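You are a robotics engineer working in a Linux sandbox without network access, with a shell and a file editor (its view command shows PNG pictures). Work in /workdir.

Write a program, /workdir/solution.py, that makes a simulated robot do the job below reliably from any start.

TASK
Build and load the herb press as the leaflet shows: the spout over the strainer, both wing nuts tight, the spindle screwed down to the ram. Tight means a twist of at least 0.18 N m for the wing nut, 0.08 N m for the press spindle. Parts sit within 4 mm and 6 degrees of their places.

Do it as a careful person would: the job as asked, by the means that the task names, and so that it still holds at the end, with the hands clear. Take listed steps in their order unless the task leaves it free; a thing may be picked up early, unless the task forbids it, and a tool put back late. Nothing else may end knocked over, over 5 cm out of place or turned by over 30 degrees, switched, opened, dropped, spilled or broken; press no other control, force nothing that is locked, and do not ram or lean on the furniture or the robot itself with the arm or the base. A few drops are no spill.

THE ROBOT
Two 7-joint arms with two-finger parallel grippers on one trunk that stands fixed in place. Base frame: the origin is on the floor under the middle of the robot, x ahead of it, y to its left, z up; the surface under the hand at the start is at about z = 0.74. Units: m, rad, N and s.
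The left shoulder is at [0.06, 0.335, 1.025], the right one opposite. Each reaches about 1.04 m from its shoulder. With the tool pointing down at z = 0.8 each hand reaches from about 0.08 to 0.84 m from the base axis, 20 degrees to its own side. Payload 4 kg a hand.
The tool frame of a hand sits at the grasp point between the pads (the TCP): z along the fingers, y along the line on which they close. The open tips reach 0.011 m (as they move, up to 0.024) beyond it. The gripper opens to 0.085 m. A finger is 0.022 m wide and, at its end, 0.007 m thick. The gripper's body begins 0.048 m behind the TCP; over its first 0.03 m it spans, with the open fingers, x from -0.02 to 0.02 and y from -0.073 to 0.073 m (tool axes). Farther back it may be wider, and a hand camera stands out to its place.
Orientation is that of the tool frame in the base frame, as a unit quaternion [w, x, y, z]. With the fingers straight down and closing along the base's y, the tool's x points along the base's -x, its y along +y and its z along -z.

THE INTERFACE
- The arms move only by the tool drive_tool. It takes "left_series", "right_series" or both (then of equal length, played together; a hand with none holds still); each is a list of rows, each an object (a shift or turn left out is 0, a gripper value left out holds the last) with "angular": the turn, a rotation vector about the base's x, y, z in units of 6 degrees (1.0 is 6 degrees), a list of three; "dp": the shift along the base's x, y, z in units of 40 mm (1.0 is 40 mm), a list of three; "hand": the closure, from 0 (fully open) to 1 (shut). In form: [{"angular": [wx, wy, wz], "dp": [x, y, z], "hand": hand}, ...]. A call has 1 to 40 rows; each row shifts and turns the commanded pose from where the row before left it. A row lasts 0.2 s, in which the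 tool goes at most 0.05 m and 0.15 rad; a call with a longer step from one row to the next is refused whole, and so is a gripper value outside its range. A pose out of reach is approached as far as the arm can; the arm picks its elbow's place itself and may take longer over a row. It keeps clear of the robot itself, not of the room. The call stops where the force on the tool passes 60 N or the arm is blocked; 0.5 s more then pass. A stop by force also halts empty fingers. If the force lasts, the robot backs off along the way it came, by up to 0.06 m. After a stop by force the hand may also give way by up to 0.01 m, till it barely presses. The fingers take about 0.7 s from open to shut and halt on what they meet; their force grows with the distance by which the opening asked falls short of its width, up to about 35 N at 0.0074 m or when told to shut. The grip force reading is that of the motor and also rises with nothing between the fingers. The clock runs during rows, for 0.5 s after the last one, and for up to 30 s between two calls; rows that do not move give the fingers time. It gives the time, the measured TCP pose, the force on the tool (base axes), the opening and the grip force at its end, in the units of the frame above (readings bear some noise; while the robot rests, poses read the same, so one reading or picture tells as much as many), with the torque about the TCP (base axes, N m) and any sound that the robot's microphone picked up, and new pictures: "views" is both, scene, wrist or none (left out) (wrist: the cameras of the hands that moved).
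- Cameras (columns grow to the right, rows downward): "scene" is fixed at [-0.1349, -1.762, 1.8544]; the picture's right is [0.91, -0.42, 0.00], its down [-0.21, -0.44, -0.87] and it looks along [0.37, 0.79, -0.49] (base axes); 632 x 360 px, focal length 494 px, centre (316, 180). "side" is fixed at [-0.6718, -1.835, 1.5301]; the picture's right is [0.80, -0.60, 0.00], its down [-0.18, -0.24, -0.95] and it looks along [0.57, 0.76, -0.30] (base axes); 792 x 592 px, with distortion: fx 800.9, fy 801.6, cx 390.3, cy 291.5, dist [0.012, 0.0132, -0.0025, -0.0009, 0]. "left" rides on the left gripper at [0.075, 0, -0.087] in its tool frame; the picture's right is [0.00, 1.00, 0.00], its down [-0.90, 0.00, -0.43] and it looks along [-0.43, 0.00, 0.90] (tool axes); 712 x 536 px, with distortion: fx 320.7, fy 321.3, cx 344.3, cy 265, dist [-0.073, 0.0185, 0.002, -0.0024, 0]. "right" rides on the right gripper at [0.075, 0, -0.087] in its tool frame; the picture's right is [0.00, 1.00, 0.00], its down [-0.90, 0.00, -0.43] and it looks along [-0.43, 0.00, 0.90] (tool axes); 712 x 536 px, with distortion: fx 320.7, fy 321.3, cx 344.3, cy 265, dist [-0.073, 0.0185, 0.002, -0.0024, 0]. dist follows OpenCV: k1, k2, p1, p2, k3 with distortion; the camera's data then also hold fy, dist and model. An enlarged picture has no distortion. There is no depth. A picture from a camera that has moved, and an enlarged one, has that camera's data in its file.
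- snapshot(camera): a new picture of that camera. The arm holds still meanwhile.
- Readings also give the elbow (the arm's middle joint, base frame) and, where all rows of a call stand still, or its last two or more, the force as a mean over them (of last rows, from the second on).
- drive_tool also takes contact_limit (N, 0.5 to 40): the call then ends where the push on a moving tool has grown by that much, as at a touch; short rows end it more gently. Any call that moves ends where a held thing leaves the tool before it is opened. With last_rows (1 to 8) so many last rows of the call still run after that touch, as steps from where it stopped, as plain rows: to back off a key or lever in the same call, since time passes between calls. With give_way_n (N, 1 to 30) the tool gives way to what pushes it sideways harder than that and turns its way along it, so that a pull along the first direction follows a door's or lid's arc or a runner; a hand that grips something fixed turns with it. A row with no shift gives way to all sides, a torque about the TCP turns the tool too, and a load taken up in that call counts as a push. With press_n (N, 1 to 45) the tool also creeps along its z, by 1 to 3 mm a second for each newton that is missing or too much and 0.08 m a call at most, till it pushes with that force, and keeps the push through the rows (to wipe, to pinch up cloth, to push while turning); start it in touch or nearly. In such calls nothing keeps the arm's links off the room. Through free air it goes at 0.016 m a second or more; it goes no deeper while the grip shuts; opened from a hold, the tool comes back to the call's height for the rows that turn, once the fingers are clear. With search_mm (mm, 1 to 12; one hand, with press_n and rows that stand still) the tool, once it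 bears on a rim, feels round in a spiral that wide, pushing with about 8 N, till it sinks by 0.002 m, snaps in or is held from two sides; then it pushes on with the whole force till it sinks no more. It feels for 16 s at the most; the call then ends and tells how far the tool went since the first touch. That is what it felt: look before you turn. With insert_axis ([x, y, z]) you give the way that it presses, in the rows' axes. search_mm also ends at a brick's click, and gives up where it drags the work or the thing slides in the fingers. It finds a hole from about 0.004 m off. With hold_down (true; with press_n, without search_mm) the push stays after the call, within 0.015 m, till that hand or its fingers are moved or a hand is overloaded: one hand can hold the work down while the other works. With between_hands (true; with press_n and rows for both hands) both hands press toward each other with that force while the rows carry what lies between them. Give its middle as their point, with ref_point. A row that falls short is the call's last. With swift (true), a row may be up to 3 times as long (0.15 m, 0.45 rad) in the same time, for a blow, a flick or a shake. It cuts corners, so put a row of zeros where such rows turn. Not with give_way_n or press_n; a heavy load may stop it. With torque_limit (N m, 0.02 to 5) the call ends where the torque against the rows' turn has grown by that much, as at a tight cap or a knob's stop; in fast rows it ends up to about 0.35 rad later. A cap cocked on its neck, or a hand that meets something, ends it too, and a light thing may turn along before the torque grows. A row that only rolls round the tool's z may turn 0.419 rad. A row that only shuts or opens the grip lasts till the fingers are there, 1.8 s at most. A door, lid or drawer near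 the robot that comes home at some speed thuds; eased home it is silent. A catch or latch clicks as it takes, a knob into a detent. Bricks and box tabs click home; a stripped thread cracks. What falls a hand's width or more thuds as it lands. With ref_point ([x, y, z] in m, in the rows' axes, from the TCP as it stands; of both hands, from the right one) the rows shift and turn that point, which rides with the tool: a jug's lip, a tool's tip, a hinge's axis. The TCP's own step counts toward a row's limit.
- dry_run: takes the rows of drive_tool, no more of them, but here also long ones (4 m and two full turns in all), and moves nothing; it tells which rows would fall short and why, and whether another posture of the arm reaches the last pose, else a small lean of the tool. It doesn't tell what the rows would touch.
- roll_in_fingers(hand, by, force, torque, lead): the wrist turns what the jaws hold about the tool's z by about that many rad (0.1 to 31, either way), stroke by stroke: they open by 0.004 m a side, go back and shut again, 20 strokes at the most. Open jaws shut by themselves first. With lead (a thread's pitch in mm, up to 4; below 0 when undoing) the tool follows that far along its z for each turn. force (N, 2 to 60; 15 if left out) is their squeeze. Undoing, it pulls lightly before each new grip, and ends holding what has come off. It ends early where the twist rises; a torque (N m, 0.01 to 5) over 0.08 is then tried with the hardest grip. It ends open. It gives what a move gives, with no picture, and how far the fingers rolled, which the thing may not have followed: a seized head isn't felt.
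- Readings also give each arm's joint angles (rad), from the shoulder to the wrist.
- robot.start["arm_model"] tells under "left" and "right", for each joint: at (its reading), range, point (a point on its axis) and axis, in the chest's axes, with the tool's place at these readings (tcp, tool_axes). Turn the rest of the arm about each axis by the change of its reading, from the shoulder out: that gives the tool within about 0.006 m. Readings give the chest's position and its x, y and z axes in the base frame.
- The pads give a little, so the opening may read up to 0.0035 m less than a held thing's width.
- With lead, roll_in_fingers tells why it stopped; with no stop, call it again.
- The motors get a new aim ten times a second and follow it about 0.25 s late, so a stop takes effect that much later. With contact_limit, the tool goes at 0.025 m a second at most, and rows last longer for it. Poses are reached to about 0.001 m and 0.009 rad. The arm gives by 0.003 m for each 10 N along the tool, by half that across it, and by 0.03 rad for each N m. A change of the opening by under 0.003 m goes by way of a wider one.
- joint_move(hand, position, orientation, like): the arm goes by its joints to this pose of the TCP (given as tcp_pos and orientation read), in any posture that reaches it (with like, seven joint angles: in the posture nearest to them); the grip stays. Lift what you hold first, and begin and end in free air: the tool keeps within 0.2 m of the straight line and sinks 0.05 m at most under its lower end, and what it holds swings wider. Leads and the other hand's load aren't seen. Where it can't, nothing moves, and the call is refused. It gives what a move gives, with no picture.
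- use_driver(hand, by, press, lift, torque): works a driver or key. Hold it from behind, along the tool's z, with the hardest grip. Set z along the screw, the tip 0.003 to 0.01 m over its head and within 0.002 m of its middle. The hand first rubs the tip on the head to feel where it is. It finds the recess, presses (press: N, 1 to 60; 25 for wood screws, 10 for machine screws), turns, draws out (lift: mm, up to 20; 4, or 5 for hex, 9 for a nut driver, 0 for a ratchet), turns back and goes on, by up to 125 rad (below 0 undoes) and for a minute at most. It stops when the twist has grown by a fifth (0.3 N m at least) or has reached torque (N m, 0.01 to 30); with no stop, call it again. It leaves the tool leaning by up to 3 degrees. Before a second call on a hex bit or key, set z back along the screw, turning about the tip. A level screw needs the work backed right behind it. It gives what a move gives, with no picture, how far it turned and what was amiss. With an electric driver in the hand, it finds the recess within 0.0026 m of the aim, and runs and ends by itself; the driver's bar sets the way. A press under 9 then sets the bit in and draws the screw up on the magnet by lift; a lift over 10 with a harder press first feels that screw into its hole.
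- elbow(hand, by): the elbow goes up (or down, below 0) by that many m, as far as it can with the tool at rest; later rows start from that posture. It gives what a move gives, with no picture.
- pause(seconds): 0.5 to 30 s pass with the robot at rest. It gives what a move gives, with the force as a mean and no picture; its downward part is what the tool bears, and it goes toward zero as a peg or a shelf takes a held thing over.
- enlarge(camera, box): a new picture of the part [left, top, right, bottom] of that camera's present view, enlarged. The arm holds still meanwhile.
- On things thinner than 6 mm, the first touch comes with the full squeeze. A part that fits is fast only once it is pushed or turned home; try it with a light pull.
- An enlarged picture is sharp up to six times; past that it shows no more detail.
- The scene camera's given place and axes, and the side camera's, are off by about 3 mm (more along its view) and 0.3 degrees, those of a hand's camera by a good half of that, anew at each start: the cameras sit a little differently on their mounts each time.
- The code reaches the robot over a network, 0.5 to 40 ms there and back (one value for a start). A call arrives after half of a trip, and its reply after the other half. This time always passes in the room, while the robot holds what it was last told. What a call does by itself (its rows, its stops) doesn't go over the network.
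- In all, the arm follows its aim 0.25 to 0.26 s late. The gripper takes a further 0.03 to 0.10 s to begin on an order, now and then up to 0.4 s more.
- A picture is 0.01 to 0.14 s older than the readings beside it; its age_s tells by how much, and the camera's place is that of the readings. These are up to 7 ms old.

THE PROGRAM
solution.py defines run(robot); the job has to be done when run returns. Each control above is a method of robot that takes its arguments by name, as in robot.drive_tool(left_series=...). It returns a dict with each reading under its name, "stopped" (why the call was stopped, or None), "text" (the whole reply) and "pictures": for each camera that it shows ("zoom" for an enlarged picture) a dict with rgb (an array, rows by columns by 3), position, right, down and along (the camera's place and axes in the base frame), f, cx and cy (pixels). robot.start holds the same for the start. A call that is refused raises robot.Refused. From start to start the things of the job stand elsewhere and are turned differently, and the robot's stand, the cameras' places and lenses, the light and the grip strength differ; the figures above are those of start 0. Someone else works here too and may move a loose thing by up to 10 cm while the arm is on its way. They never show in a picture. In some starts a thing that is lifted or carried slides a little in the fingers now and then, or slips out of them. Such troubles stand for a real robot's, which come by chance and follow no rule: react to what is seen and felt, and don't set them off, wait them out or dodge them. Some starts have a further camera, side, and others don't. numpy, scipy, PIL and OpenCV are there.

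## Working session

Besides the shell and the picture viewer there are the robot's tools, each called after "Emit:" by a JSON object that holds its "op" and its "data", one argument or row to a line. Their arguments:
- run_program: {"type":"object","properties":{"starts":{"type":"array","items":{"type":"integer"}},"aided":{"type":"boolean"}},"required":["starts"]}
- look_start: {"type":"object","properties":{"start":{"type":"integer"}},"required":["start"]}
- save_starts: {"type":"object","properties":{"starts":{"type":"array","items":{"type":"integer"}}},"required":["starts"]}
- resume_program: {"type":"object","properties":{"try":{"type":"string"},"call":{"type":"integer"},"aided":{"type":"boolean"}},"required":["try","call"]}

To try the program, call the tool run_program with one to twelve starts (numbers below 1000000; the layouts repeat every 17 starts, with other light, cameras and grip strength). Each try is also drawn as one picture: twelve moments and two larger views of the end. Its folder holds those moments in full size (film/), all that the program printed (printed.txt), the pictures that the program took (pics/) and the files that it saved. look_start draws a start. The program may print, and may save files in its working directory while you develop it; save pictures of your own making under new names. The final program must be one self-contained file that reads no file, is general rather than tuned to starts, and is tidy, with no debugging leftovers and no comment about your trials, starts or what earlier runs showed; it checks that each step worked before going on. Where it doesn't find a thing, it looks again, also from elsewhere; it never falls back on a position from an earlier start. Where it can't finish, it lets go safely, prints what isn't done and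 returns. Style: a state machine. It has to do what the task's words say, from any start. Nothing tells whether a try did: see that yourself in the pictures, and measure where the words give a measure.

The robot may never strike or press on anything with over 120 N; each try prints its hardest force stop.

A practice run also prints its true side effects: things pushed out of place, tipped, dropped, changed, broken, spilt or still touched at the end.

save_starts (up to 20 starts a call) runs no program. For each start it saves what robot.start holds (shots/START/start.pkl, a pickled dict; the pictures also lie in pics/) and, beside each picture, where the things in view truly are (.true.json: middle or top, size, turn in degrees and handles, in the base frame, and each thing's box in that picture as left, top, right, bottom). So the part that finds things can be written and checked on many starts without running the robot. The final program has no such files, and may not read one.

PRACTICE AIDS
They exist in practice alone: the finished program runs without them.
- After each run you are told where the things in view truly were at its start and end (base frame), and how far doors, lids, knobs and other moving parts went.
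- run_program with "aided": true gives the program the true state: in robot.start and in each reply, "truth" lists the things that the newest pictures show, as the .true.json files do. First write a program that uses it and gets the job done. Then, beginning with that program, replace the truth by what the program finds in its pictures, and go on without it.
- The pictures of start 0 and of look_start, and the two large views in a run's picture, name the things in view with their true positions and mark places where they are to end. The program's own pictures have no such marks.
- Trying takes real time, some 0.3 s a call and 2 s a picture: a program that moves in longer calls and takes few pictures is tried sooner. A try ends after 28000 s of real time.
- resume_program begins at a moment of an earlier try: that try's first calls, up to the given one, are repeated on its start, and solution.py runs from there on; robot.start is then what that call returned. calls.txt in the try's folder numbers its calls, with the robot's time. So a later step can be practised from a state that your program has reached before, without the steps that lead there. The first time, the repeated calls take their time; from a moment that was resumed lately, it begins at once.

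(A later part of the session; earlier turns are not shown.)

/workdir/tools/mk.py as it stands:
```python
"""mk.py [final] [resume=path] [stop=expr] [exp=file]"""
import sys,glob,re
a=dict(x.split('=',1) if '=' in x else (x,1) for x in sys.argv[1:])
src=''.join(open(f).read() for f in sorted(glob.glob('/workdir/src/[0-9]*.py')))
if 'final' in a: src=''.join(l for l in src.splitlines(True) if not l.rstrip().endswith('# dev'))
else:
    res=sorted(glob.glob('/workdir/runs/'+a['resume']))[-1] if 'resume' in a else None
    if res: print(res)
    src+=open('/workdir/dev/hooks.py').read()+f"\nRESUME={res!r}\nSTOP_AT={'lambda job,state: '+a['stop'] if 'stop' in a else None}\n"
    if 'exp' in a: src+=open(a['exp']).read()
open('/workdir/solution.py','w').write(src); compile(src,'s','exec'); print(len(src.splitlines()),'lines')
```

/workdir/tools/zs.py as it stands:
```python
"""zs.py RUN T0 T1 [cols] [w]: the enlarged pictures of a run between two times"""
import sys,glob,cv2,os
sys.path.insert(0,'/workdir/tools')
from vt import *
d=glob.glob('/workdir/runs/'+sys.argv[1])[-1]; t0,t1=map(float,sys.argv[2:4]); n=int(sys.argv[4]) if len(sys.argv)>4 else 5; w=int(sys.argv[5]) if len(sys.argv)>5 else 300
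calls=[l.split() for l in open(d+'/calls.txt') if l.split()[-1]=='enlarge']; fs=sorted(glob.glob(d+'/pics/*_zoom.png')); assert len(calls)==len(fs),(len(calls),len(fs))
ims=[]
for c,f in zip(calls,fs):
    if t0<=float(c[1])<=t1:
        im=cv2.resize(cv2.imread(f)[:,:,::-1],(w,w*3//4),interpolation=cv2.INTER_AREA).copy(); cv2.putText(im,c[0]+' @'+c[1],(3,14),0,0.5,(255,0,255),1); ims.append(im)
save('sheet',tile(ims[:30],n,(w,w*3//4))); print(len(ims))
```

View /workdir/view/sheet.png

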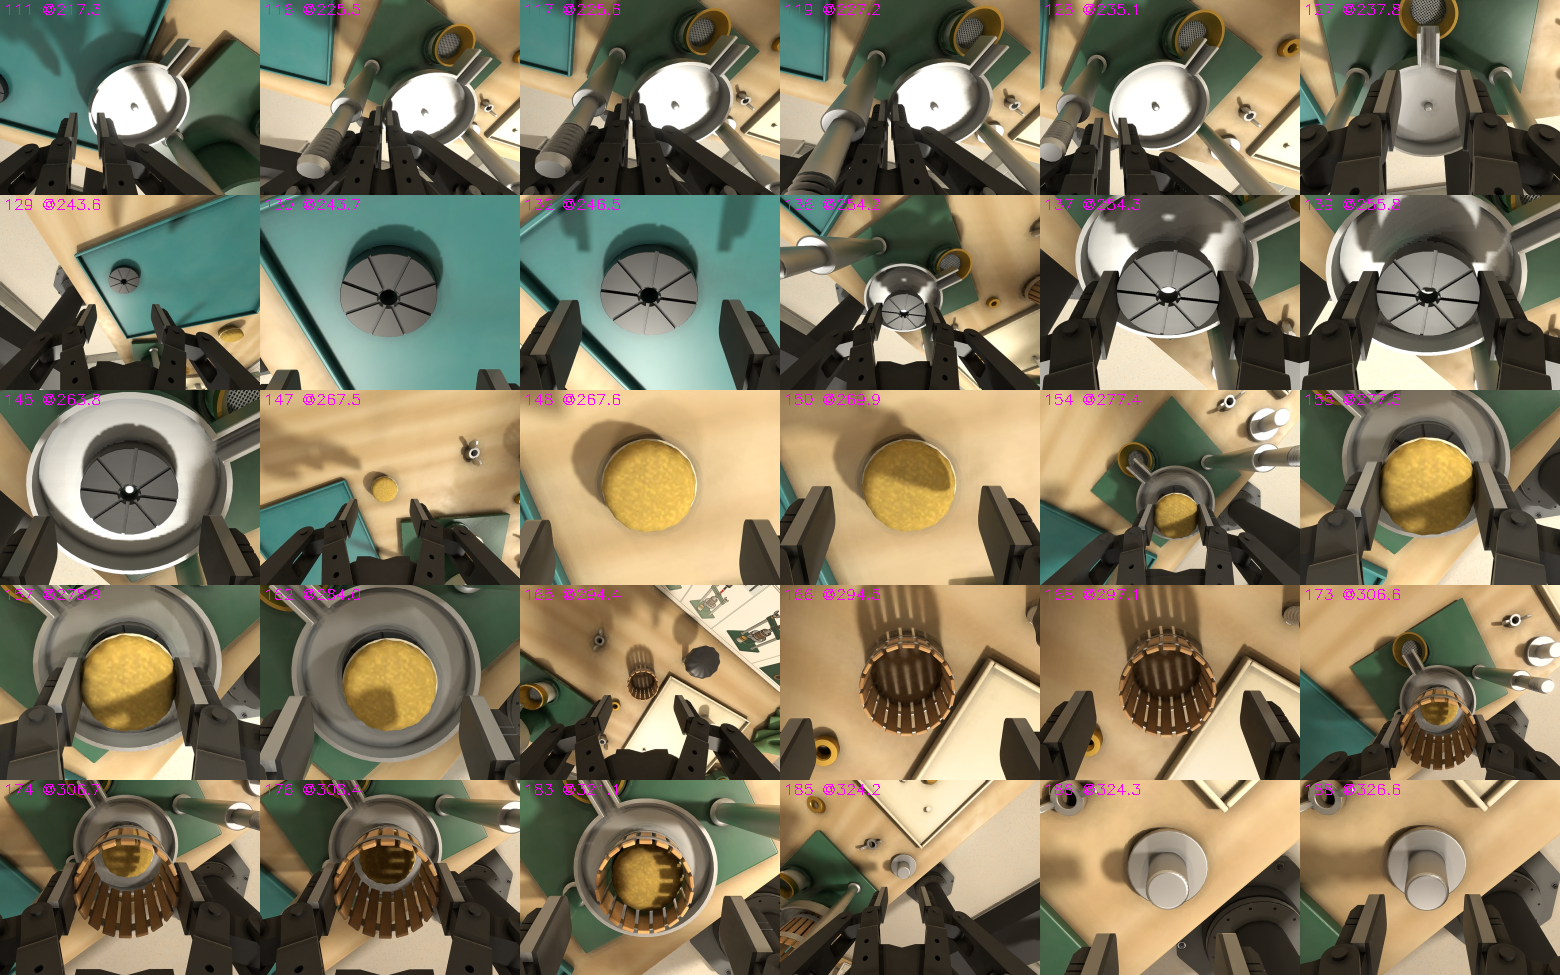

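```bash
cd /workdir; cmp solution.py data/final_v3.py && echo same; wc -l solution.py; ls runs | tail -8
```

```text
same
2173 solution.py
042_start100
042_start101
042_start102
042_start103
043_start104
043_start105
043_start106
043_start107
```

Emit:
{"op": "run_program", "data": {
  "starts": [108,109,110]
}}

```text
start 108: the program ran to its end; ended at 766 s after 419 calls; force stops 0; side effects: none; picture: runs/044_start108/film.png
truly, at the start (base frame, m): press frame middle [0.613, -0.053, 0.833], turned 83.0 degrees; oil cup middle [0.453, 0.002, 0.755], turned -173.0 degrees; brass strainer middle [0.607, 0.12, 0.749], turned -77.0 degrees; drip pan middle [0.563, 0.345, 0.757], turned -106.0 degrees; drain disc middle [0.506, 0.227, 0.75], turned 3.0 degrees; herb bag middle [0.604, 0.228, 0.757], turned -15.0 degrees; stave basket middle [0.647, -0.28, 0.772], turned 104.0 degrees; press ram middle [0.545, -0.261, 0.766], turned -141.0 degrees; press beam middle [0.577, -0.397, 0.767], turned 160.0 degrees; brass collar middle [0.546, -0.359, 0.749], turned 82.0 degrees; brass collar middle [0.667, -0.398, 0.749], turned -49.0 degrees; wing nut middle [0.553, -0.523, 0.75], turned -172.0 degrees; wing nut middle [0.464, -0.28, 0.755], turned -100.0 degrees; press spindle middle [0.403, -0.096, 0.779], turned -68.0 degrees; cream parts tray middle [0.545, -0.315, 0.76], turned -90.0 degrees; teal parts tray middle [0.544, 0.302, 0.746], turned -89.0 degrees
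truly, at the end (base frame, m): press frame middle [0.613, -0.052, 0.833], turned 83.0 degrees; oil cup middle [0.668, -0.059, 0.767], turned -165.0 degrees; brass strainer middle [0.669, -0.059, 0.783], turned -99.0 degrees; drip pan middle [0.598, -0.05, 0.81], turned 83.0 degrees; drain disc middle [0.586, -0.048, 0.813], turned -3.0 degrees; herb bag middle [0.585, -0.047, 0.831], turned -21.0 degrees; stave basket middle [0.586, -0.048, 0.835], turned 23.0 degrees; press ram middle [0.586, -0.049, 0.865], turned -148.0 degrees; press beam middle [0.586, -0.05, 0.903], turned -97.0 degrees; brass collar middle [0.575, -0.128, 0.913], turned 76.0 degrees; brass collar middle [0.594, 0.03, 0.913], turned -41.0 degrees; wing nut middle [0.595, 0.03, 0.928], turned -1.0 degrees; wing nut middle [0.576, -0.129, 0.928], turned -5.0 degrees; press spindle middle [0.586, -0.05, 0.926], turned 143.0 degrees; cream parts tray middle [0.545, -0.315, 0.76], turned -90.0 degrees; teal parts tray middle [0.544, 0.302, 0.746], turned -89.0 degrees
the oil cup is in place
the strainer is in place
the drip pan is in place
the drain disc is in place
the herb bag is in place
the stave basket is in place
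the ram is in place
the beam is in place
the collar is in place
the collar is in place
the wing nut is tight at 0.45 N m
the wing nut is in place
the wing nut is tight at 0.36 N m
the wing nut is in place
the spindle is tight at 0.48 N m
the spindle is in place
The press is built and loaded.

start 109: the program ran to its end; ended at 862 s after 473 calls; force stops 0; side effects: none; picture: runs/044_start109/film.png
truly, at the start (base frame, m): press frame middle [0.627, -0.011, 0.833], turned -94.0 degrees; oil cup middle [0.571, 0.404, 0.76], turned 138.0 degrees; brass strainer middle [0.637, 0.156, 0.749], turned 99.0 degrees; drip pan middle [0.679, 0.328, 0.757], turned 9.0 degrees; drain disc middle [0.458, 0.1, 0.745], turned -177.0 degrees; herb bag middle [0.816, 0.082, 0.752], turned 42.0 degrees; stave basket middle [0.439, -0.042, 0.767], turned -25.0 degrees; press ram middle [0.61, -0.28, 0.766], turned -90.0 degrees; press beam middle [0.586, -0.447, 0.761], turned 92.0 degrees; brass collar middle [0.414, -0.354, 0.744], turned 155.0 degrees; brass collar middle [0.431, -0.399, 0.744], turned 99.0 degrees; wing nut middle [0.77, -0.017, 0.75], turned -2.0 degrees; wing nut middle [0.54, -0.173, 0.75], turned -15.0 degrees; press spindle middle [0.705, -0.25, 0.784], turned -73.0 degrees; cream parts tray middle [0.595, -0.315, 0.76], turned -90.0 degrees; teal parts tray middle [0.579, 0.333, 0.746], turned -87.0 degrees
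truly, at the end (base frame, m): press frame middle [0.627, -0.011, 0.833], turned -94.0 degrees; oil cup middle [0.572, -0.007, 0.767], turned -166.0 degrees; brass strainer middle [0.573, -0.007, 0.783], turned 70.0 degrees; drip pan middle [0.642, -0.012, 0.81], turned -94.0 degrees; drain disc middle [0.654, -0.013, 0.813], turned 119.0 degrees; herb bag middle [0.653, -0.013, 0.831], turned 53.0 degrees; stave basket middle [0.653, -0.013, 0.835], turned -73.0 degrees; press ram middle [0.654, -0.014, 0.865], turned -108.0 degrees; press beam middle [0.656, -0.013, 0.903], turned -94.0 degrees; brass collar middle [0.65, -0.093, 0.913], turned -41.0 degrees; brass collar middle [0.66, 0.066, 0.913], turned -86.0 degrees; wing nut middle [0.66, 0.067, 0.928], turned 65.0 degrees; wing nut middle [0.65, -0.093, 0.928], turned -15.0 degrees; press spindle middle [0.656, -0.013, 0.926], turned -63.0 degrees; teal parts tray middle [0.579, 0.333, 0.746], turned -87.0 degrees; cream parts tray middle [0.595, -0.315, 0.76], turned -90.0 degrees
the oil cup is in place
the strainer is in place
align: the drip pan sits badly in the fingers
the drip pan is in place
the drain disc is in place
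the herb bag is in place
the stave basket is in place
the ram is in place
the beam is in place
the collar is in place
the collar is in place
the wing nut is tight at 0.35 N m
the wing nut is in place
the wing nut is tight at 0.37 N m
the wing nut is in place
the spindle is tight at 0.24 N m
the spindle is in place
The press is built and loaded.

start 110: the program ran to its end; ended at 837 s after 461 calls; force stops 0; side effects: none; picture: runs/044_start110/film.png
truly, at the start (base frame, m): press frame middle [0.617, 0.023, 0.833], turned -93.0 degrees; oil cup middle [0.547, 0.292, 0.76], turned 89.0 degrees; brass strainer middle [0.668, 0.19, 0.749], turned -39.0 degrees; drip pan middle [0.524, 0.421, 0.757], turned -14.0 degrees; drain disc middle [0.296, 0.141, 0.745], turned 13.0 degrees; herb bag middle [0.401, 0.159, 0.752], turned -178.0 degrees; stave basket middle [0.452, 0.026, 0.767], turned -73.0 degrees; press ram middle [0.436, -0.251, 0.766], turned 161.0 degrees; press beam middle [0.7, -0.261, 0.75], turned -84.0 degrees; brass collar middle [0.505, -0.248, 0.749], turned 31.0 degrees; brass collar middle [0.49, -0.085, 0.744], turned -152.0 degrees; wing nut middle [0.336, 0.036, 0.75], turned -64.0 degrees; wing nut middle [0.526, -0.414, 0.75], turned 7.0 degrees; press spindle middle [0.61, -0.201, 0.784], turned 89.0 degrees; cream parts tray middle [0.518, -0.26, 0.76], turned -89.0 degrees; teal parts tray middle [0.498, 0.369, 0.746], turned -87.0 degrees
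truly, at the end (base frame, m): press frame middle [0.617, 0.023, 0.833], turned -93.0 degrees; oil cup middle [0.563, 0.027, 0.767], turned 146.0 degrees; brass strainer middle [0.563, 0.026, 0.783], turned 2.0 degrees; drip pan middle [0.632, 0.023, 0.81], turned -94.0 degrees; drain disc middle [0.645, 0.023, 0.813], turned -110.0 degrees; herb bag middle [0.646, 0.024, 0.831], turned 179.0 degrees; stave basket middle [0.645, 0.022, 0.835], turned -91.0 degrees; press ram middle [0.645, 0.022, 0.865], turned 67.0 degrees; press beam middle [0.645, 0.021, 0.903], turned -93.0 degrees; brass collar middle [0.649, 0.102, 0.913], turned -65.0 degrees; brass collar middle [0.641, -0.058, 0.913], turned -155.0 degrees; wing nut middle [0.641, -0.058, 0.928], turned -3.0 degrees; wing nut middle [0.65, 0.102, 0.928], turned 91.0 degrees; press spindle middle [0.645, 0.021, 0.926], turned 102.0 degrees; teal parts tray middle [0.498, 0.369, 0.746], turned -87.0 degrees; green face cloth middle [0.68, -0.475, 0.771]
the oil cup is in place
the strainer is in place
the drip pan is in place
the drain disc is in place
the herb bag is in place
the stave basket is in place
the ram is in place
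the beam is in place
the collar is in place
the collar is in place
the wing nut is tight at 0.43 N m
the wing nut is in place
the wing nut is tight at 0.37 N m
the wing nut is in place
the spindle is tight at 0.66 N m
the spindle is in place
The press is built and loaded.
```

Emit:
{"op": "run_program", "data": {
  "starts": [111,112,113,114]
}}

```text
start 111: the program ran to its end; ended at 892 s after 472 calls; force stops 0; side effects: none; picture: runs/045_start111/film.png
truly, at the start (base frame, m): press frame middle [0.625, -0.005, 0.833], turned -90.0 degrees; oil cup middle [0.477, 0.029, 0.755], turned 172.0 degrees; brass strainer middle [0.529, 0.474, 0.749], turned -115.0 degrees; drip pan middle [0.709, 0.337, 0.758], turned 43.0 degrees; drain disc middle [0.538, 0.347, 0.75], turned 21.0 degrees; herb bag middle [0.637, 0.154, 0.752], turned -167.0 degrees; stave basket middle [0.664, -0.296, 0.772], turned 1.0 degrees; press ram middle [0.486, -0.166, 0.761], turned -54.0 degrees; press beam middle [0.539, -0.392, 0.767], turned 176.0 degrees; brass collar middle [0.803, -0.145, 0.744], turned -113.0 degrees; brass collar middle [0.47, -0.324, 0.749], turned 104.0 degrees; wing nut middle [0.701, -0.179, 0.752], turned 133.0 degrees; wing nut middle [0.415, -0.099, 0.75], turned -89.0 degrees; press spindle middle [0.762, -0.352, 0.779], turned -46.0 degrees; cream parts tray middle [0.595, -0.315, 0.76], turned -90.0 degrees; teal parts tray middle [0.595, 0.305, 0.746], turned -90.0 degrees
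truly, at the end (base frame, m): press frame middle [0.625, -0.005, 0.833], turned -90.0 degrees; oil cup middle [0.57, -0.005, 0.767], turned -158.0 degrees; brass strainer middle [0.57, -0.004, 0.783], turned -70.0 degrees; drip pan middle [0.639, -0.004, 0.81], turned -91.0 degrees; drain disc middle [0.653, -0.004, 0.813], turned 96.0 degrees; herb bag middle [0.653, -0.004, 0.831], turned -121.0 degrees; stave basket middle [0.653, -0.004, 0.835], turned -29.0 degrees; press ram middle [0.652, -0.004, 0.865], turned -39.0 degrees; press beam middle [0.652, -0.005, 0.903], turned 90.0 degrees; brass collar middle [0.652, -0.084, 0.913], turned -112.0 degrees; brass collar middle [0.654, 0.075, 0.913], turned -91.0 degrees; wing nut middle [0.653, 0.075, 0.928], turned -72.0 degrees; wing nut middle [0.653, -0.085, 0.928], turned 141.0 degrees; press spindle middle [0.652, -0.005, 0.926], turned 0.0 degrees; cream parts tray middle [0.595, -0.316, 0.76], turned -90.0 degrees; teal parts tray middle [0.596, 0.305, 0.746], turned -90.0 degrees
the oil cup is in place
the strainer is in place
the drip pan is in place
the drain disc is in place
the herb bag is in place
the stave basket is in place
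the ram is in place
the beam is in place
the collar is in place
the collar is in place
the wing nut is tight at 0.41 N m
the wing nut is in place
the wing nut is tight at 0.37 N m
the wing nut is in place
the spindle is tight at 0.59 N m
the spindle is in place
The press is built and loaded.

start 112: the program ran to its end; ended at 854 s after 457 calls; force stops 0; side effects: none; picture: runs/045_start112/film.png
truly, at the start (base frame, m): press frame middle [0.527, -0.027, 0.833], turned -155.0 degrees; oil cup middle [0.427, 0.168, 0.76], turned -49.0 degrees; brass strainer middle [0.315, 0.115, 0.751], turned -97.0 degrees; drip pan middle [0.538, 0.311, 0.757], turned 66.0 degrees; drain disc middle [0.327, 0.343, 0.75], turned 145.0 degrees; herb bag middle [0.698, 0.17, 0.752], turned 142.0 degrees; stave basket middle [0.353, -0.336, 0.772], turned -127.0 degrees; press ram middle [0.459, -0.519, 0.761], turned -46.0 degrees; press beam middle [0.459, -0.296, 0.76], turned -94.0 degrees; brass collar middle [0.319, -0.145, 0.744], turned 79.0 degrees; brass collar middle [0.294, -0.186, 0.744], turned 95.0 degrees; wing nut middle [0.529, -0.191, 0.75], turned 152.0 degrees; wing nut middle [0.617, -0.343, 0.75], turned 144.0 degrees; press spindle middle [0.621, -0.412, 0.779], turned -86.0 degrees; cream parts tray middle [0.445, -0.365, 0.76], turned -90.0 degrees; teal parts tray middle [0.445, 0.255, 0.746], turned -90.0 degrees
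truly, at the end (base frame, m): press frame middle [0.527, -0.027, 0.833], turned -155.0 degrees; oil cup middle [0.504, 0.023, 0.767], turned -54.0 degrees; brass strainer middle [0.503, 0.022, 0.783], turned -162.0 degrees; drip pan middle [0.534, -0.042, 0.81], turned -154.0 degrees; drain disc middle [0.54, -0.053, 0.813], turned 80.0 degrees; herb bag middle [0.539, -0.052, 0.831], turned 137.0 degrees; stave basket middle [0.539, -0.054, 0.835], turned -117.0 degrees; press ram middle [0.539, -0.054, 0.865], turned -50.0 degrees; press beam middle [0.539, -0.053, 0.903], turned -155.0 degrees; brass collar middle [0.466, -0.087, 0.913], turned 74.0 degrees; brass collar middle [0.612, -0.019, 0.913], turned 165.0 degrees; wing nut middle [0.466, -0.087, 0.928], turned -167.0 degrees; wing nut middle [0.611, -0.019, 0.928], turned -5.0 degrees; press spindle middle [0.539, -0.053, 0.926], turned 130.0 degrees; cream parts tray middle [0.445, -0.365, 0.76], turned -90.0 degrees; green face cloth middle [0.63, -0.575, 0.771]
the oil cup is in place
the strainer is in place
carry: the left arm was stopped: stopped in row 14 (left hand): the held thing left the tool; the commanded pose is now the measured one
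carry: the left arm was stopped: stopped in row 7 (left hand): the held thing left the tool; the commanded pose is now the measured one
the drip pan is in place
the drain disc is in place
the herb bag is in place
the stave basket is in place
the ram is in place
the beam is in place
the collar is in place
the collar is in place
the wing nut is tight at 0.42 N m
the wing nut is in place
the wing nut is tight at 0.40 N m
the wing nut is in place
the spindle is tight at 0.25 N m
the spindle is in place
The press is built and loaded.

start 113: the program ran to its end; ended at 822 s after 433 calls; force stops 0; side effects: none; picture: runs/045_start113/film.png
truly, at the start (base frame, m): press frame middle [0.567, -0.024, 0.833], turned -96.0 degrees; oil cup middle [0.396, 0.086, 0.755], turned 165.0 degrees; brass strainer middle [0.38, 0.165, 0.749], turned 131.0 degrees; drip pan middle [0.546, 0.386, 0.757], turned 19.0 degrees; drain disc middle [0.709, 0.158, 0.745], turned -60.0 degrees; herb bag middle [0.665, 0.371, 0.757], turned 3.0 degrees; stave basket middle [0.722, -0.177, 0.767], turned -7.0 degrees; press ram middle [0.506, -0.314, 0.766], turned 78.0 degrees; press beam middle [0.446, -0.407, 0.765], turned -18.0 degrees; brass collar middle [0.484, -0.174, 0.744], turned -60.0 degrees; brass collar middle [0.414, -0.148, 0.744], turned -39.0 degrees; wing nut middle [0.402, -0.05, 0.75], turned -32.0 degrees; wing nut middle [0.732, -0.338, 0.75], turned 120.0 degrees; press spindle middle [0.612, -0.325, 0.784], turned 77.0 degrees; cream parts tray middle [0.534, -0.324, 0.76], turned -90.0 degrees; teal parts tray middle [0.562, 0.329, 0.746], turned -90.0 degrees
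truly, at the end (base frame, m): press frame middle [0.567, -0.024, 0.833], turned -96.0 degrees; oil cup middle [0.514, -0.019, 0.767], turned -136.0 degrees; brass strainer middle [0.513, -0.019, 0.783], turned 155.0 degrees; drip pan middle [0.583, -0.027, 0.81], turned -96.0 degrees; drain disc middle [0.596, -0.029, 0.813], turned -61.0 degrees; herb bag middle [0.595, -0.028, 0.831], turned -3.0 degrees; stave basket middle [0.596, -0.028, 0.835], turned 16.0 degrees; press ram middle [0.596, -0.027, 0.865], turned 85.0 degrees; press beam middle [0.595, -0.028, 0.903], turned 84.0 degrees; brass collar middle [0.587, -0.107, 0.913], turned -66.0 degrees; brass collar middle [0.603, 0.053, 0.913], turned -115.0 degrees; wing nut middle [0.587, -0.107, 0.928], turned 175.0 degrees; wing nut middle [0.604, 0.052, 0.928], turned -4.0 degrees; press spindle middle [0.595, -0.028, 0.926], turned -51.0 degrees; cream parts tray middle [0.534, -0.324, 0.76], turned -90.0 degrees; teal parts tray middle [0.562, 0.329, 0.746], turned -90.0 degrees
truly, parts that move: white mailer left front ear turns from 90 (shut) to 0 (open) degrees: -0 at the start, -0 to -0 on the way, -0 at the end; white mailer front wall turns from 90 (shut) to 0 (open) degrees: 0 at the start, 0 to 0 on the way, 0 at the end; white mailer right front ear turns from 90 (shut) to 0 (open) degrees: -0 at the start, -0 to -0 on the way, -0 at the end; white mailer left inner wall turns from 90 (shut) to 0 (open) degrees: 0 at the start, 0 to 0 on the way, 0 at the end; white mailer right inner wall turns from 90 (shut) to 0 (open) degrees: 0 at the start, 0 to 0 on the way, 0 at the end
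the oil cup is in place
the strainer is in place
the drip pan is in place
the drain disc is in place
the herb bag is in place
the stave basket is in place
the ram is in place
the beam is in place
the collar is in place
the collar is in place
the wing nut is tight at 0.39 N m
the wing nut is in place
the wing nut is tight at 0.43 N m
the wing nut is in place
the spindle is tight at 0.24 N m
the spindle is in place
The press is built and loaded.

start 114: the program ran to its end; ended at 778 s after 427 calls; force stops 0; side effects: none; picture: runs/045_start114/film.png
truly, at the start (base frame, m): press frame middle [0.507, -0.085, 0.833], turned -82.0 degrees; oil cup middle [0.277, -0.01, 0.755], turned 82.0 degrees; brass strainer middle [0.346, 0.225, 0.754], turned -34.0 degrees; drip pan middle [0.556, 0.222, 0.757], turned -165.0 degrees; drain disc middle [0.433, 0.288, 0.75], turned 28.0 degrees; herb bag middle [0.35, 0.067, 0.752], turned -98.0 degrees; stave basket middle [0.347, -0.19, 0.767], turned -177.0 degrees; press ram middle [0.353, -0.041, 0.761], turned 114.0 degrees; press beam middle [0.441, -0.455, 0.764], turned 119.0 degrees; brass collar middle [0.331, -0.122, 0.744], turned -113.0 degrees; brass collar middle [0.554, -0.276, 0.749], turned 149.0 degrees; wing nut middle [0.462, -0.32, 0.755], turned 105.0 degrees; wing nut middle [0.27, -0.407, 0.75], turned 130.0 degrees; press spindle middle [0.636, -0.443, 0.779], turned -14.0 degrees; cream parts tray middle [0.462, -0.381, 0.76], turned -87.0 degrees; teal parts tray middle [0.458, 0.264, 0.746], turned -90.0 degrees
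truly, at the end (base frame, m): press frame middle [0.507, -0.085, 0.833], turned -82.0 degrees; oil cup middle [0.452, -0.092, 0.767], turned 75.0 degrees; brass strainer middle [0.452, -0.093, 0.783], turned 19.0 degrees; drip pan middle [0.522, -0.083, 0.81], turned -82.0 degrees; drain disc middle [0.535, -0.082, 0.813], turned 6.0 degrees; herb bag middle [0.533, -0.081, 0.831], turned -105.0 degrees; stave basket middle [0.535, -0.082, 0.835], turned 116.0 degrees; press ram middle [0.535, -0.081, 0.865], turned 106.0 degrees; press beam middle [0.534, -0.082, 0.903], turned -82.0 degrees; brass collar middle [0.545, -0.161, 0.913], turned -121.0 degrees; brass collar middle [0.524, -0.002, 0.913], turned 142.0 degrees; wing nut middle [0.524, -0.002, 0.928], turned -170.0 degrees; wing nut middle [0.545, -0.161, 0.928], turned -7.0 degrees; press spindle middle [0.534, -0.082, 0.926], turned -157.0 degrees; cream parts tray middle [0.462, -0.381, 0.76], turned -87.0 degrees; green face cloth middle [0.63, -0.575, 0.771]
the oil cup is in place
the strainer is in place
the drip pan is in place
the drain disc is in place
the herb bag is in place
the stave basket is in place
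the ram is in place
the beam is in place
the collar is in place
the collar is in place
the wing nut is tight at 0.43 N m
the wing nut is in place
the wing nut is tight at 0.40 N m
the wing nut is in place
the spindle is tight at 0.41 N m
the spindle is in place
The press is built and loaded.
```

View /workdir/runs/045_start112/film.png

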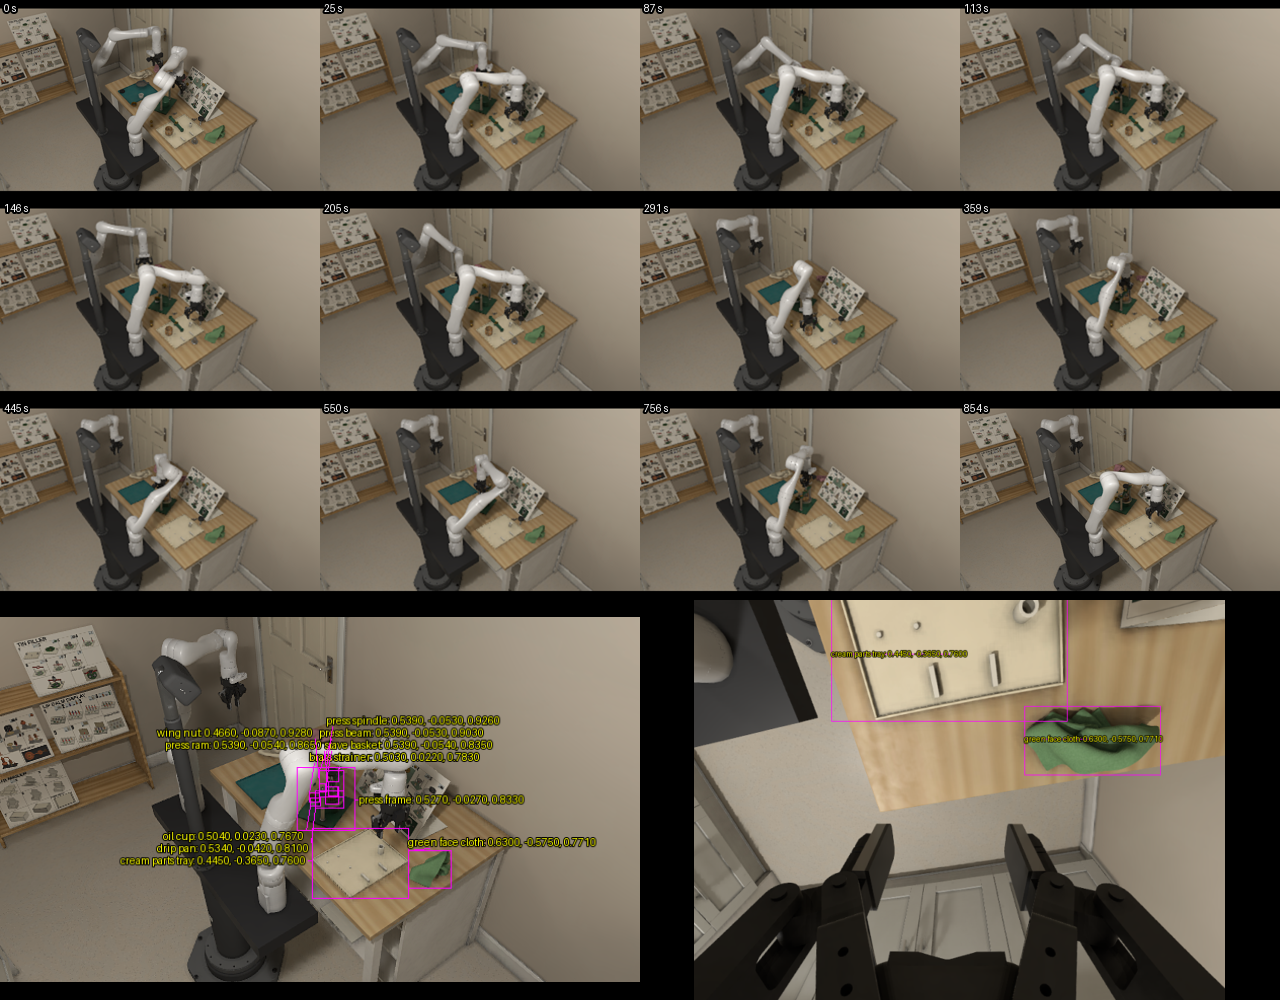

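```bash
cd /workdir; cmp solution.py data/final_v3.py && echo same; for r in runs/043_* runs/044_* runs/045_*; do echo "== $r"; grep -v -E "is in place$|is tight at|built and loaded" $r/printed.txt | cut -c1-170; done; python tools/zs.py 043_start107 700 1500 6 260
```

```text
same
== runs/043_start104
== runs/043_start105
== runs/043_start106
== runs/043_start107
carry: the left arm was stopped: stopped in row 7 (left hand): the held thing left the tool; the commanded pose is now the measured one
carry: the left arm was stopped: stopped in row 17 (left hand): the held thing left the tool; the commanded pose is now the measured one
check: the drip pan is not seen in its place
carry: the right arm was stopped: stopped in row 7 (right hand): the held thing left the tool; the commanded pose is now the measured one
carry: the right arm was stopped: stopped in row 10 (right hand): the held thing left the tool; the commanded pose is now the measured one
carry: the left arm was stopped: stopped in row 7 (left hand): the held thing left the tool; the commanded pose is now the measured one
== runs/044_start108
== runs/044_start109
align: the drip pan sits badly in the fingers
== runs/044_start110
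== runs/045_start111
== runs/045_start112
carry: the left arm was stopped: stopped in row 14 (left hand): the held thing left the tool; the commanded pose is now the measured one
carry: the left arm was stopped: stopped in row 7 (left hand): the held thing left the tool; the commanded pose is now the measured one
== runs/045_start113
== runs/045_start114
106
```

View /workdir/view/sheet.png

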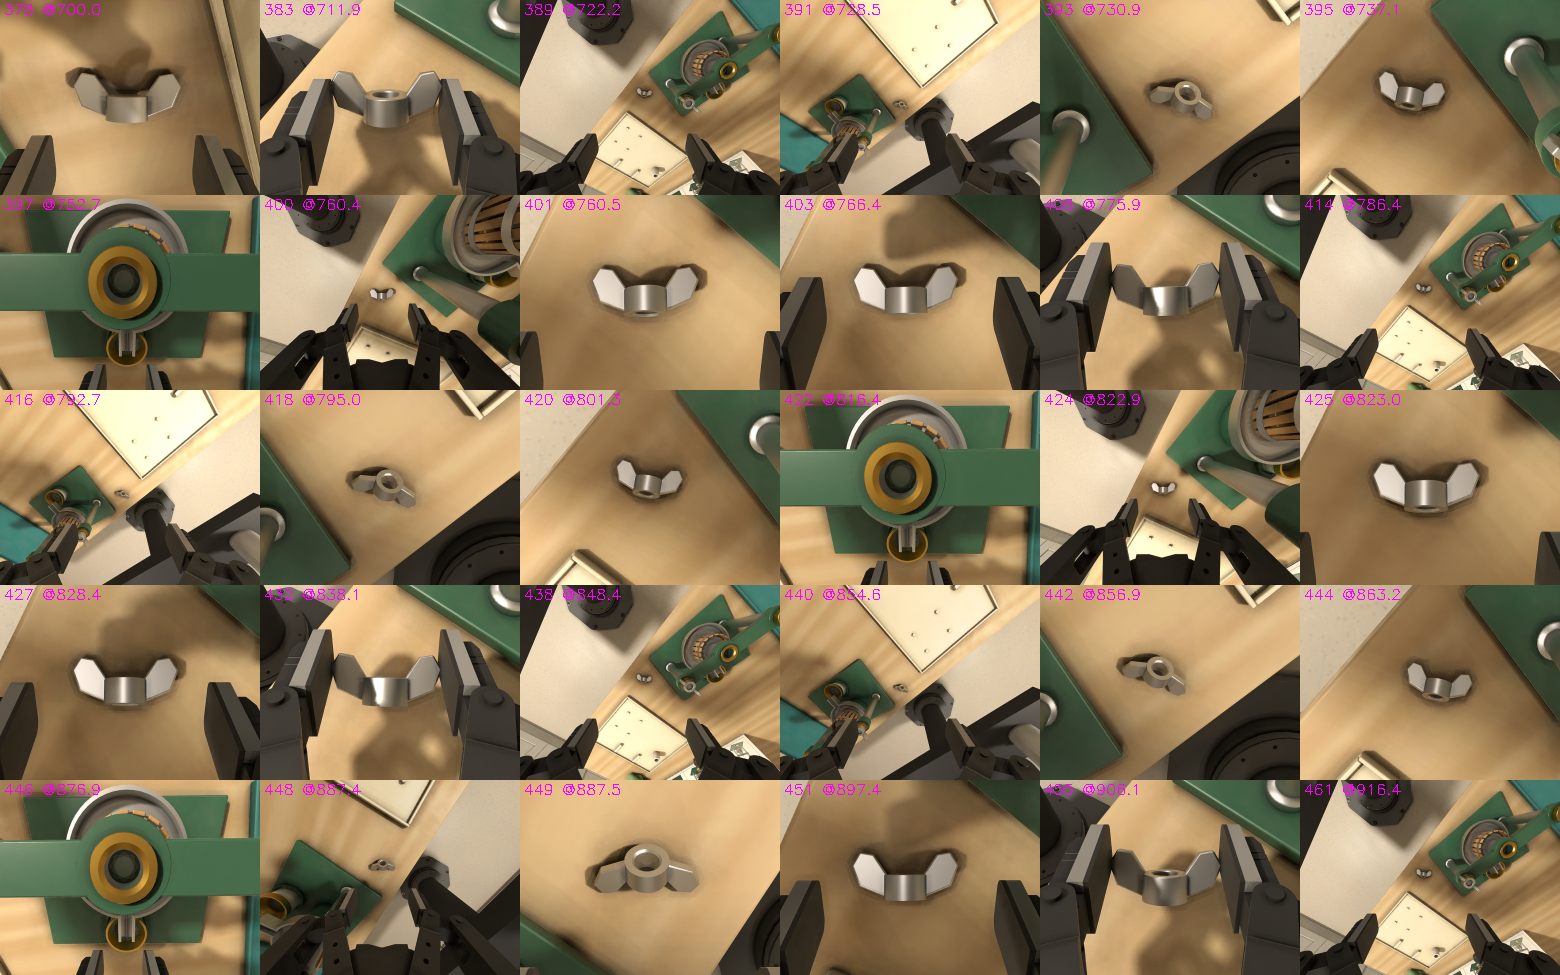

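```bash
cd /workdir; cat runs/045_start112/printed.txt | cut -c1-150 | head -8; grep -n -i -E "left the tool|thud|sound" runs/045_start112/calls.txt | cut -c1-220 | head; echo; grep -n -i -E "left the tool|thud" runs/043_start107/calls.txt | cut -c1-220 | head -20; head -3 runs/045_start112/calls.txt | cut -c1-200
```

```text
the oil cup is in place
the strainer is in place
carry: the left arm was stopped: stopped in row 14 (left hand): the held thing left the tool; the commanded pose is now the measured one
carry: the left arm was stopped: stopped in row 7 (left hand): the held thing left the tool; the commanded pose is now the measured one
the drip pan is in place
the drain disc is in place
the herb bag is in place
the stave basket is in place

1 2.4 s drive_tool
2 2.4 s enlarge
3 2.4 s enlarge
```

```bash
cd /workdir; ls src; grep -n "def \|^class " src/60*.py src/70*.py | head -120; cat tools/zs.py; cat tools/tumble.sh
```

```text
10_geom.py
20_shapes.py
30_parts.py
40_view.py
45_search.py
50_arm.py
60_plan.py
70_job.py
src/60_plan.py:6:class Thing:
src/60_plan.py:13:    def middle(self):
src/60_plan.py:17:    def top(self):
src/60_plan.py:21:    def fallen(self):
src/60_plan.py:26:class Step:
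src/60_plan.py:43:def leaflet_steps():
src/60_plan.py:60:class Grip:
src/60_plan.py:69:class Hold:
src/60_plan.py:119:def hand_points(gap):
src/60_plan.py:123:def fits_round(kind, tool, width):
src/60_plan.py:128:def grips(kind, holds=None):
src/60_plan.py:141:def righting(kind, tool, width):
src/60_plan.py:153:def righting_grips(kind):
src/60_plan.py:167:def alike(pose, fold):
src/60_plan.py:173:def clearance(points, others, stretch=8, most=ROOM):
src/60_plan.py:187:def tightness(tool, gaps, others):
src/60_plan.py:193:def cheapest(options, extra_cost):
src/60_plan.py:203:def plan_taking(arm, thing, grip, others):
src/60_plan.py:218:def first_stroke(tool):
src/60_plan.py:223:def plan_placing(arm, grip, places, others, step=None):
src/60_plan.py:243:def free_spots(shape, table, others):
src/60_plan.py:254:def route(arm, goal, points, others, least):
src/60_plan.py:258:    def at(pose, height):
src/70_job.py:5:class State(Enum):
src/70_job.py:35:class Job:
src/70_job.py:38:    def __init__(self, robot):
src/70_job.py:50:    def run(self, state=State.SURVEY):
src/70_job.py:62:    def others(self, *but):
src/70_job.py:65:    def loose(self, kind):
src/70_job.py:68:    def missing(self, kind):
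src/70_job.py:71:    def seat(self, step):
src/70_job.py:79:    def seats(self, step):
src/70_job.py:83:    def move_frame(self, pose):
src/70_job.py:89:    def take_stock(self, views):
src/70_job.py:96:    def search_near(self, thing, views):
src/70_job.py:108:    def review(self, view):
src/70_job.py:119:    def track(self, kind, views, near):
src/70_job.py:134:    def sight(self, thing):
src/70_job.py:153:    def sight_frame(self):
src/70_job.py:165:    def sight_load(self):
src/70_job.py:178:    def close_fingers(self):
src/70_job.py:185:    def has_hold(self):
src/70_job.py:188:    def check_hold(self):
src/70_job.py:195:    def look_over_table(self, stations):
src/70_job.py:212:    def look_round(self, spot, radius=None):
src/70_job.py:223:    def travel(self, arm, goal, gap=None):
src/70_job.py:236:    def park(self, arm):
src/70_job.py:241:    def use(self, arm):
src/70_job.py:245:    def let_go(self):
src/70_job.py:251:    def lower(self, force):
src/70_job.py:263:    def plan(self, steps, things):
src/70_job.py:265:        def cost_of(option):
src/70_job.py:290:    def free_place(self):
src/70_job.py:310:    def over_part(self, gap):
src/70_job.py:315:    def over_place(self, gap):
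src/70_job.py:319:    def aim_at_seat(self):
src/70_job.py:329:    def survey(self):
src/70_job.py:359:    def find(self):
src/70_job.py:377:    def choose(self):
src/70_job.py:390:    def approach(self):
src/70_job.py:405:    def grasp(self):
src/70_job.py:428:    def carry(self):
src/70_job.py:441:    def set_down(self):
src/70_job.py:450:    def align(self):
src/70_job.py:466:    def insert(self):
src/70_job.py:490:    def start_thread(self):
src/70_job.py:506:    def screwed(self):
src/70_job.py:510:    def regrip(self):
src/70_job.py:523:    def turn(self, angle, step, **options):
src/70_job.py:531:    def screw(self):
src/70_job.py:543:    def tighten(self):
src/70_job.py:557:    def check(self):
src/70_job.py:577:    def aim_spout(self):
src/70_job.py:610:    def recover(self):
src/70_job.py:632:    def finish(self):
src/70_job.py:648:def run(robot):
"""zs.py RUN T0 T1 [cols] [w]: the enlarged pictures of a run between two times"""
import sys,glob,cv2,os
sys.path.insert(0,'/workdir/tools')
from vt import *
d=glob.glob('/workdir/runs/'+sys.argv[1])[-1]; t0,t1=map(float,sys.argv[2:4]); n=int(sys.argv[4]) if len(sys.argv)>4 else 5; w=int(sys.argv[5]) if len(sys.argv)>5 else 300
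calls=[l.split() for l in open(d+'/calls.txt') if l.split()[-1]=='enlarge']; fs=sorted(glob.glob(d+'/pics/*_zoom.png')); assert len(calls)==len(fs),(len(calls),len(fs))
ims=[]
for c,f in zip(calls,fs):
    if t0<=float(c[1])<=t1:
        im=cv2.resize(cv2.imread(f)[:,:,::-1],(w,w*3//4),interpolation=cv2.INTER_AREA).copy(); cv2.putText(im,c[0]+' @'+c[1],(3,14),0,0.5,(255,0,255),1); ims.append(im)
save('sheet',tile(ims[:30],n,(w,w*3//4))); print(len(ims))
#!/bin/bash
# tumble.sh WHOLE 'PLAN'
(cat /workdir/dev/tumble.py; echo "WHOLE=$1"; echo "PLAN=$2") > /tmp/x.py && python /workdir/tools/mk.py exp=/tmp/x.py
```

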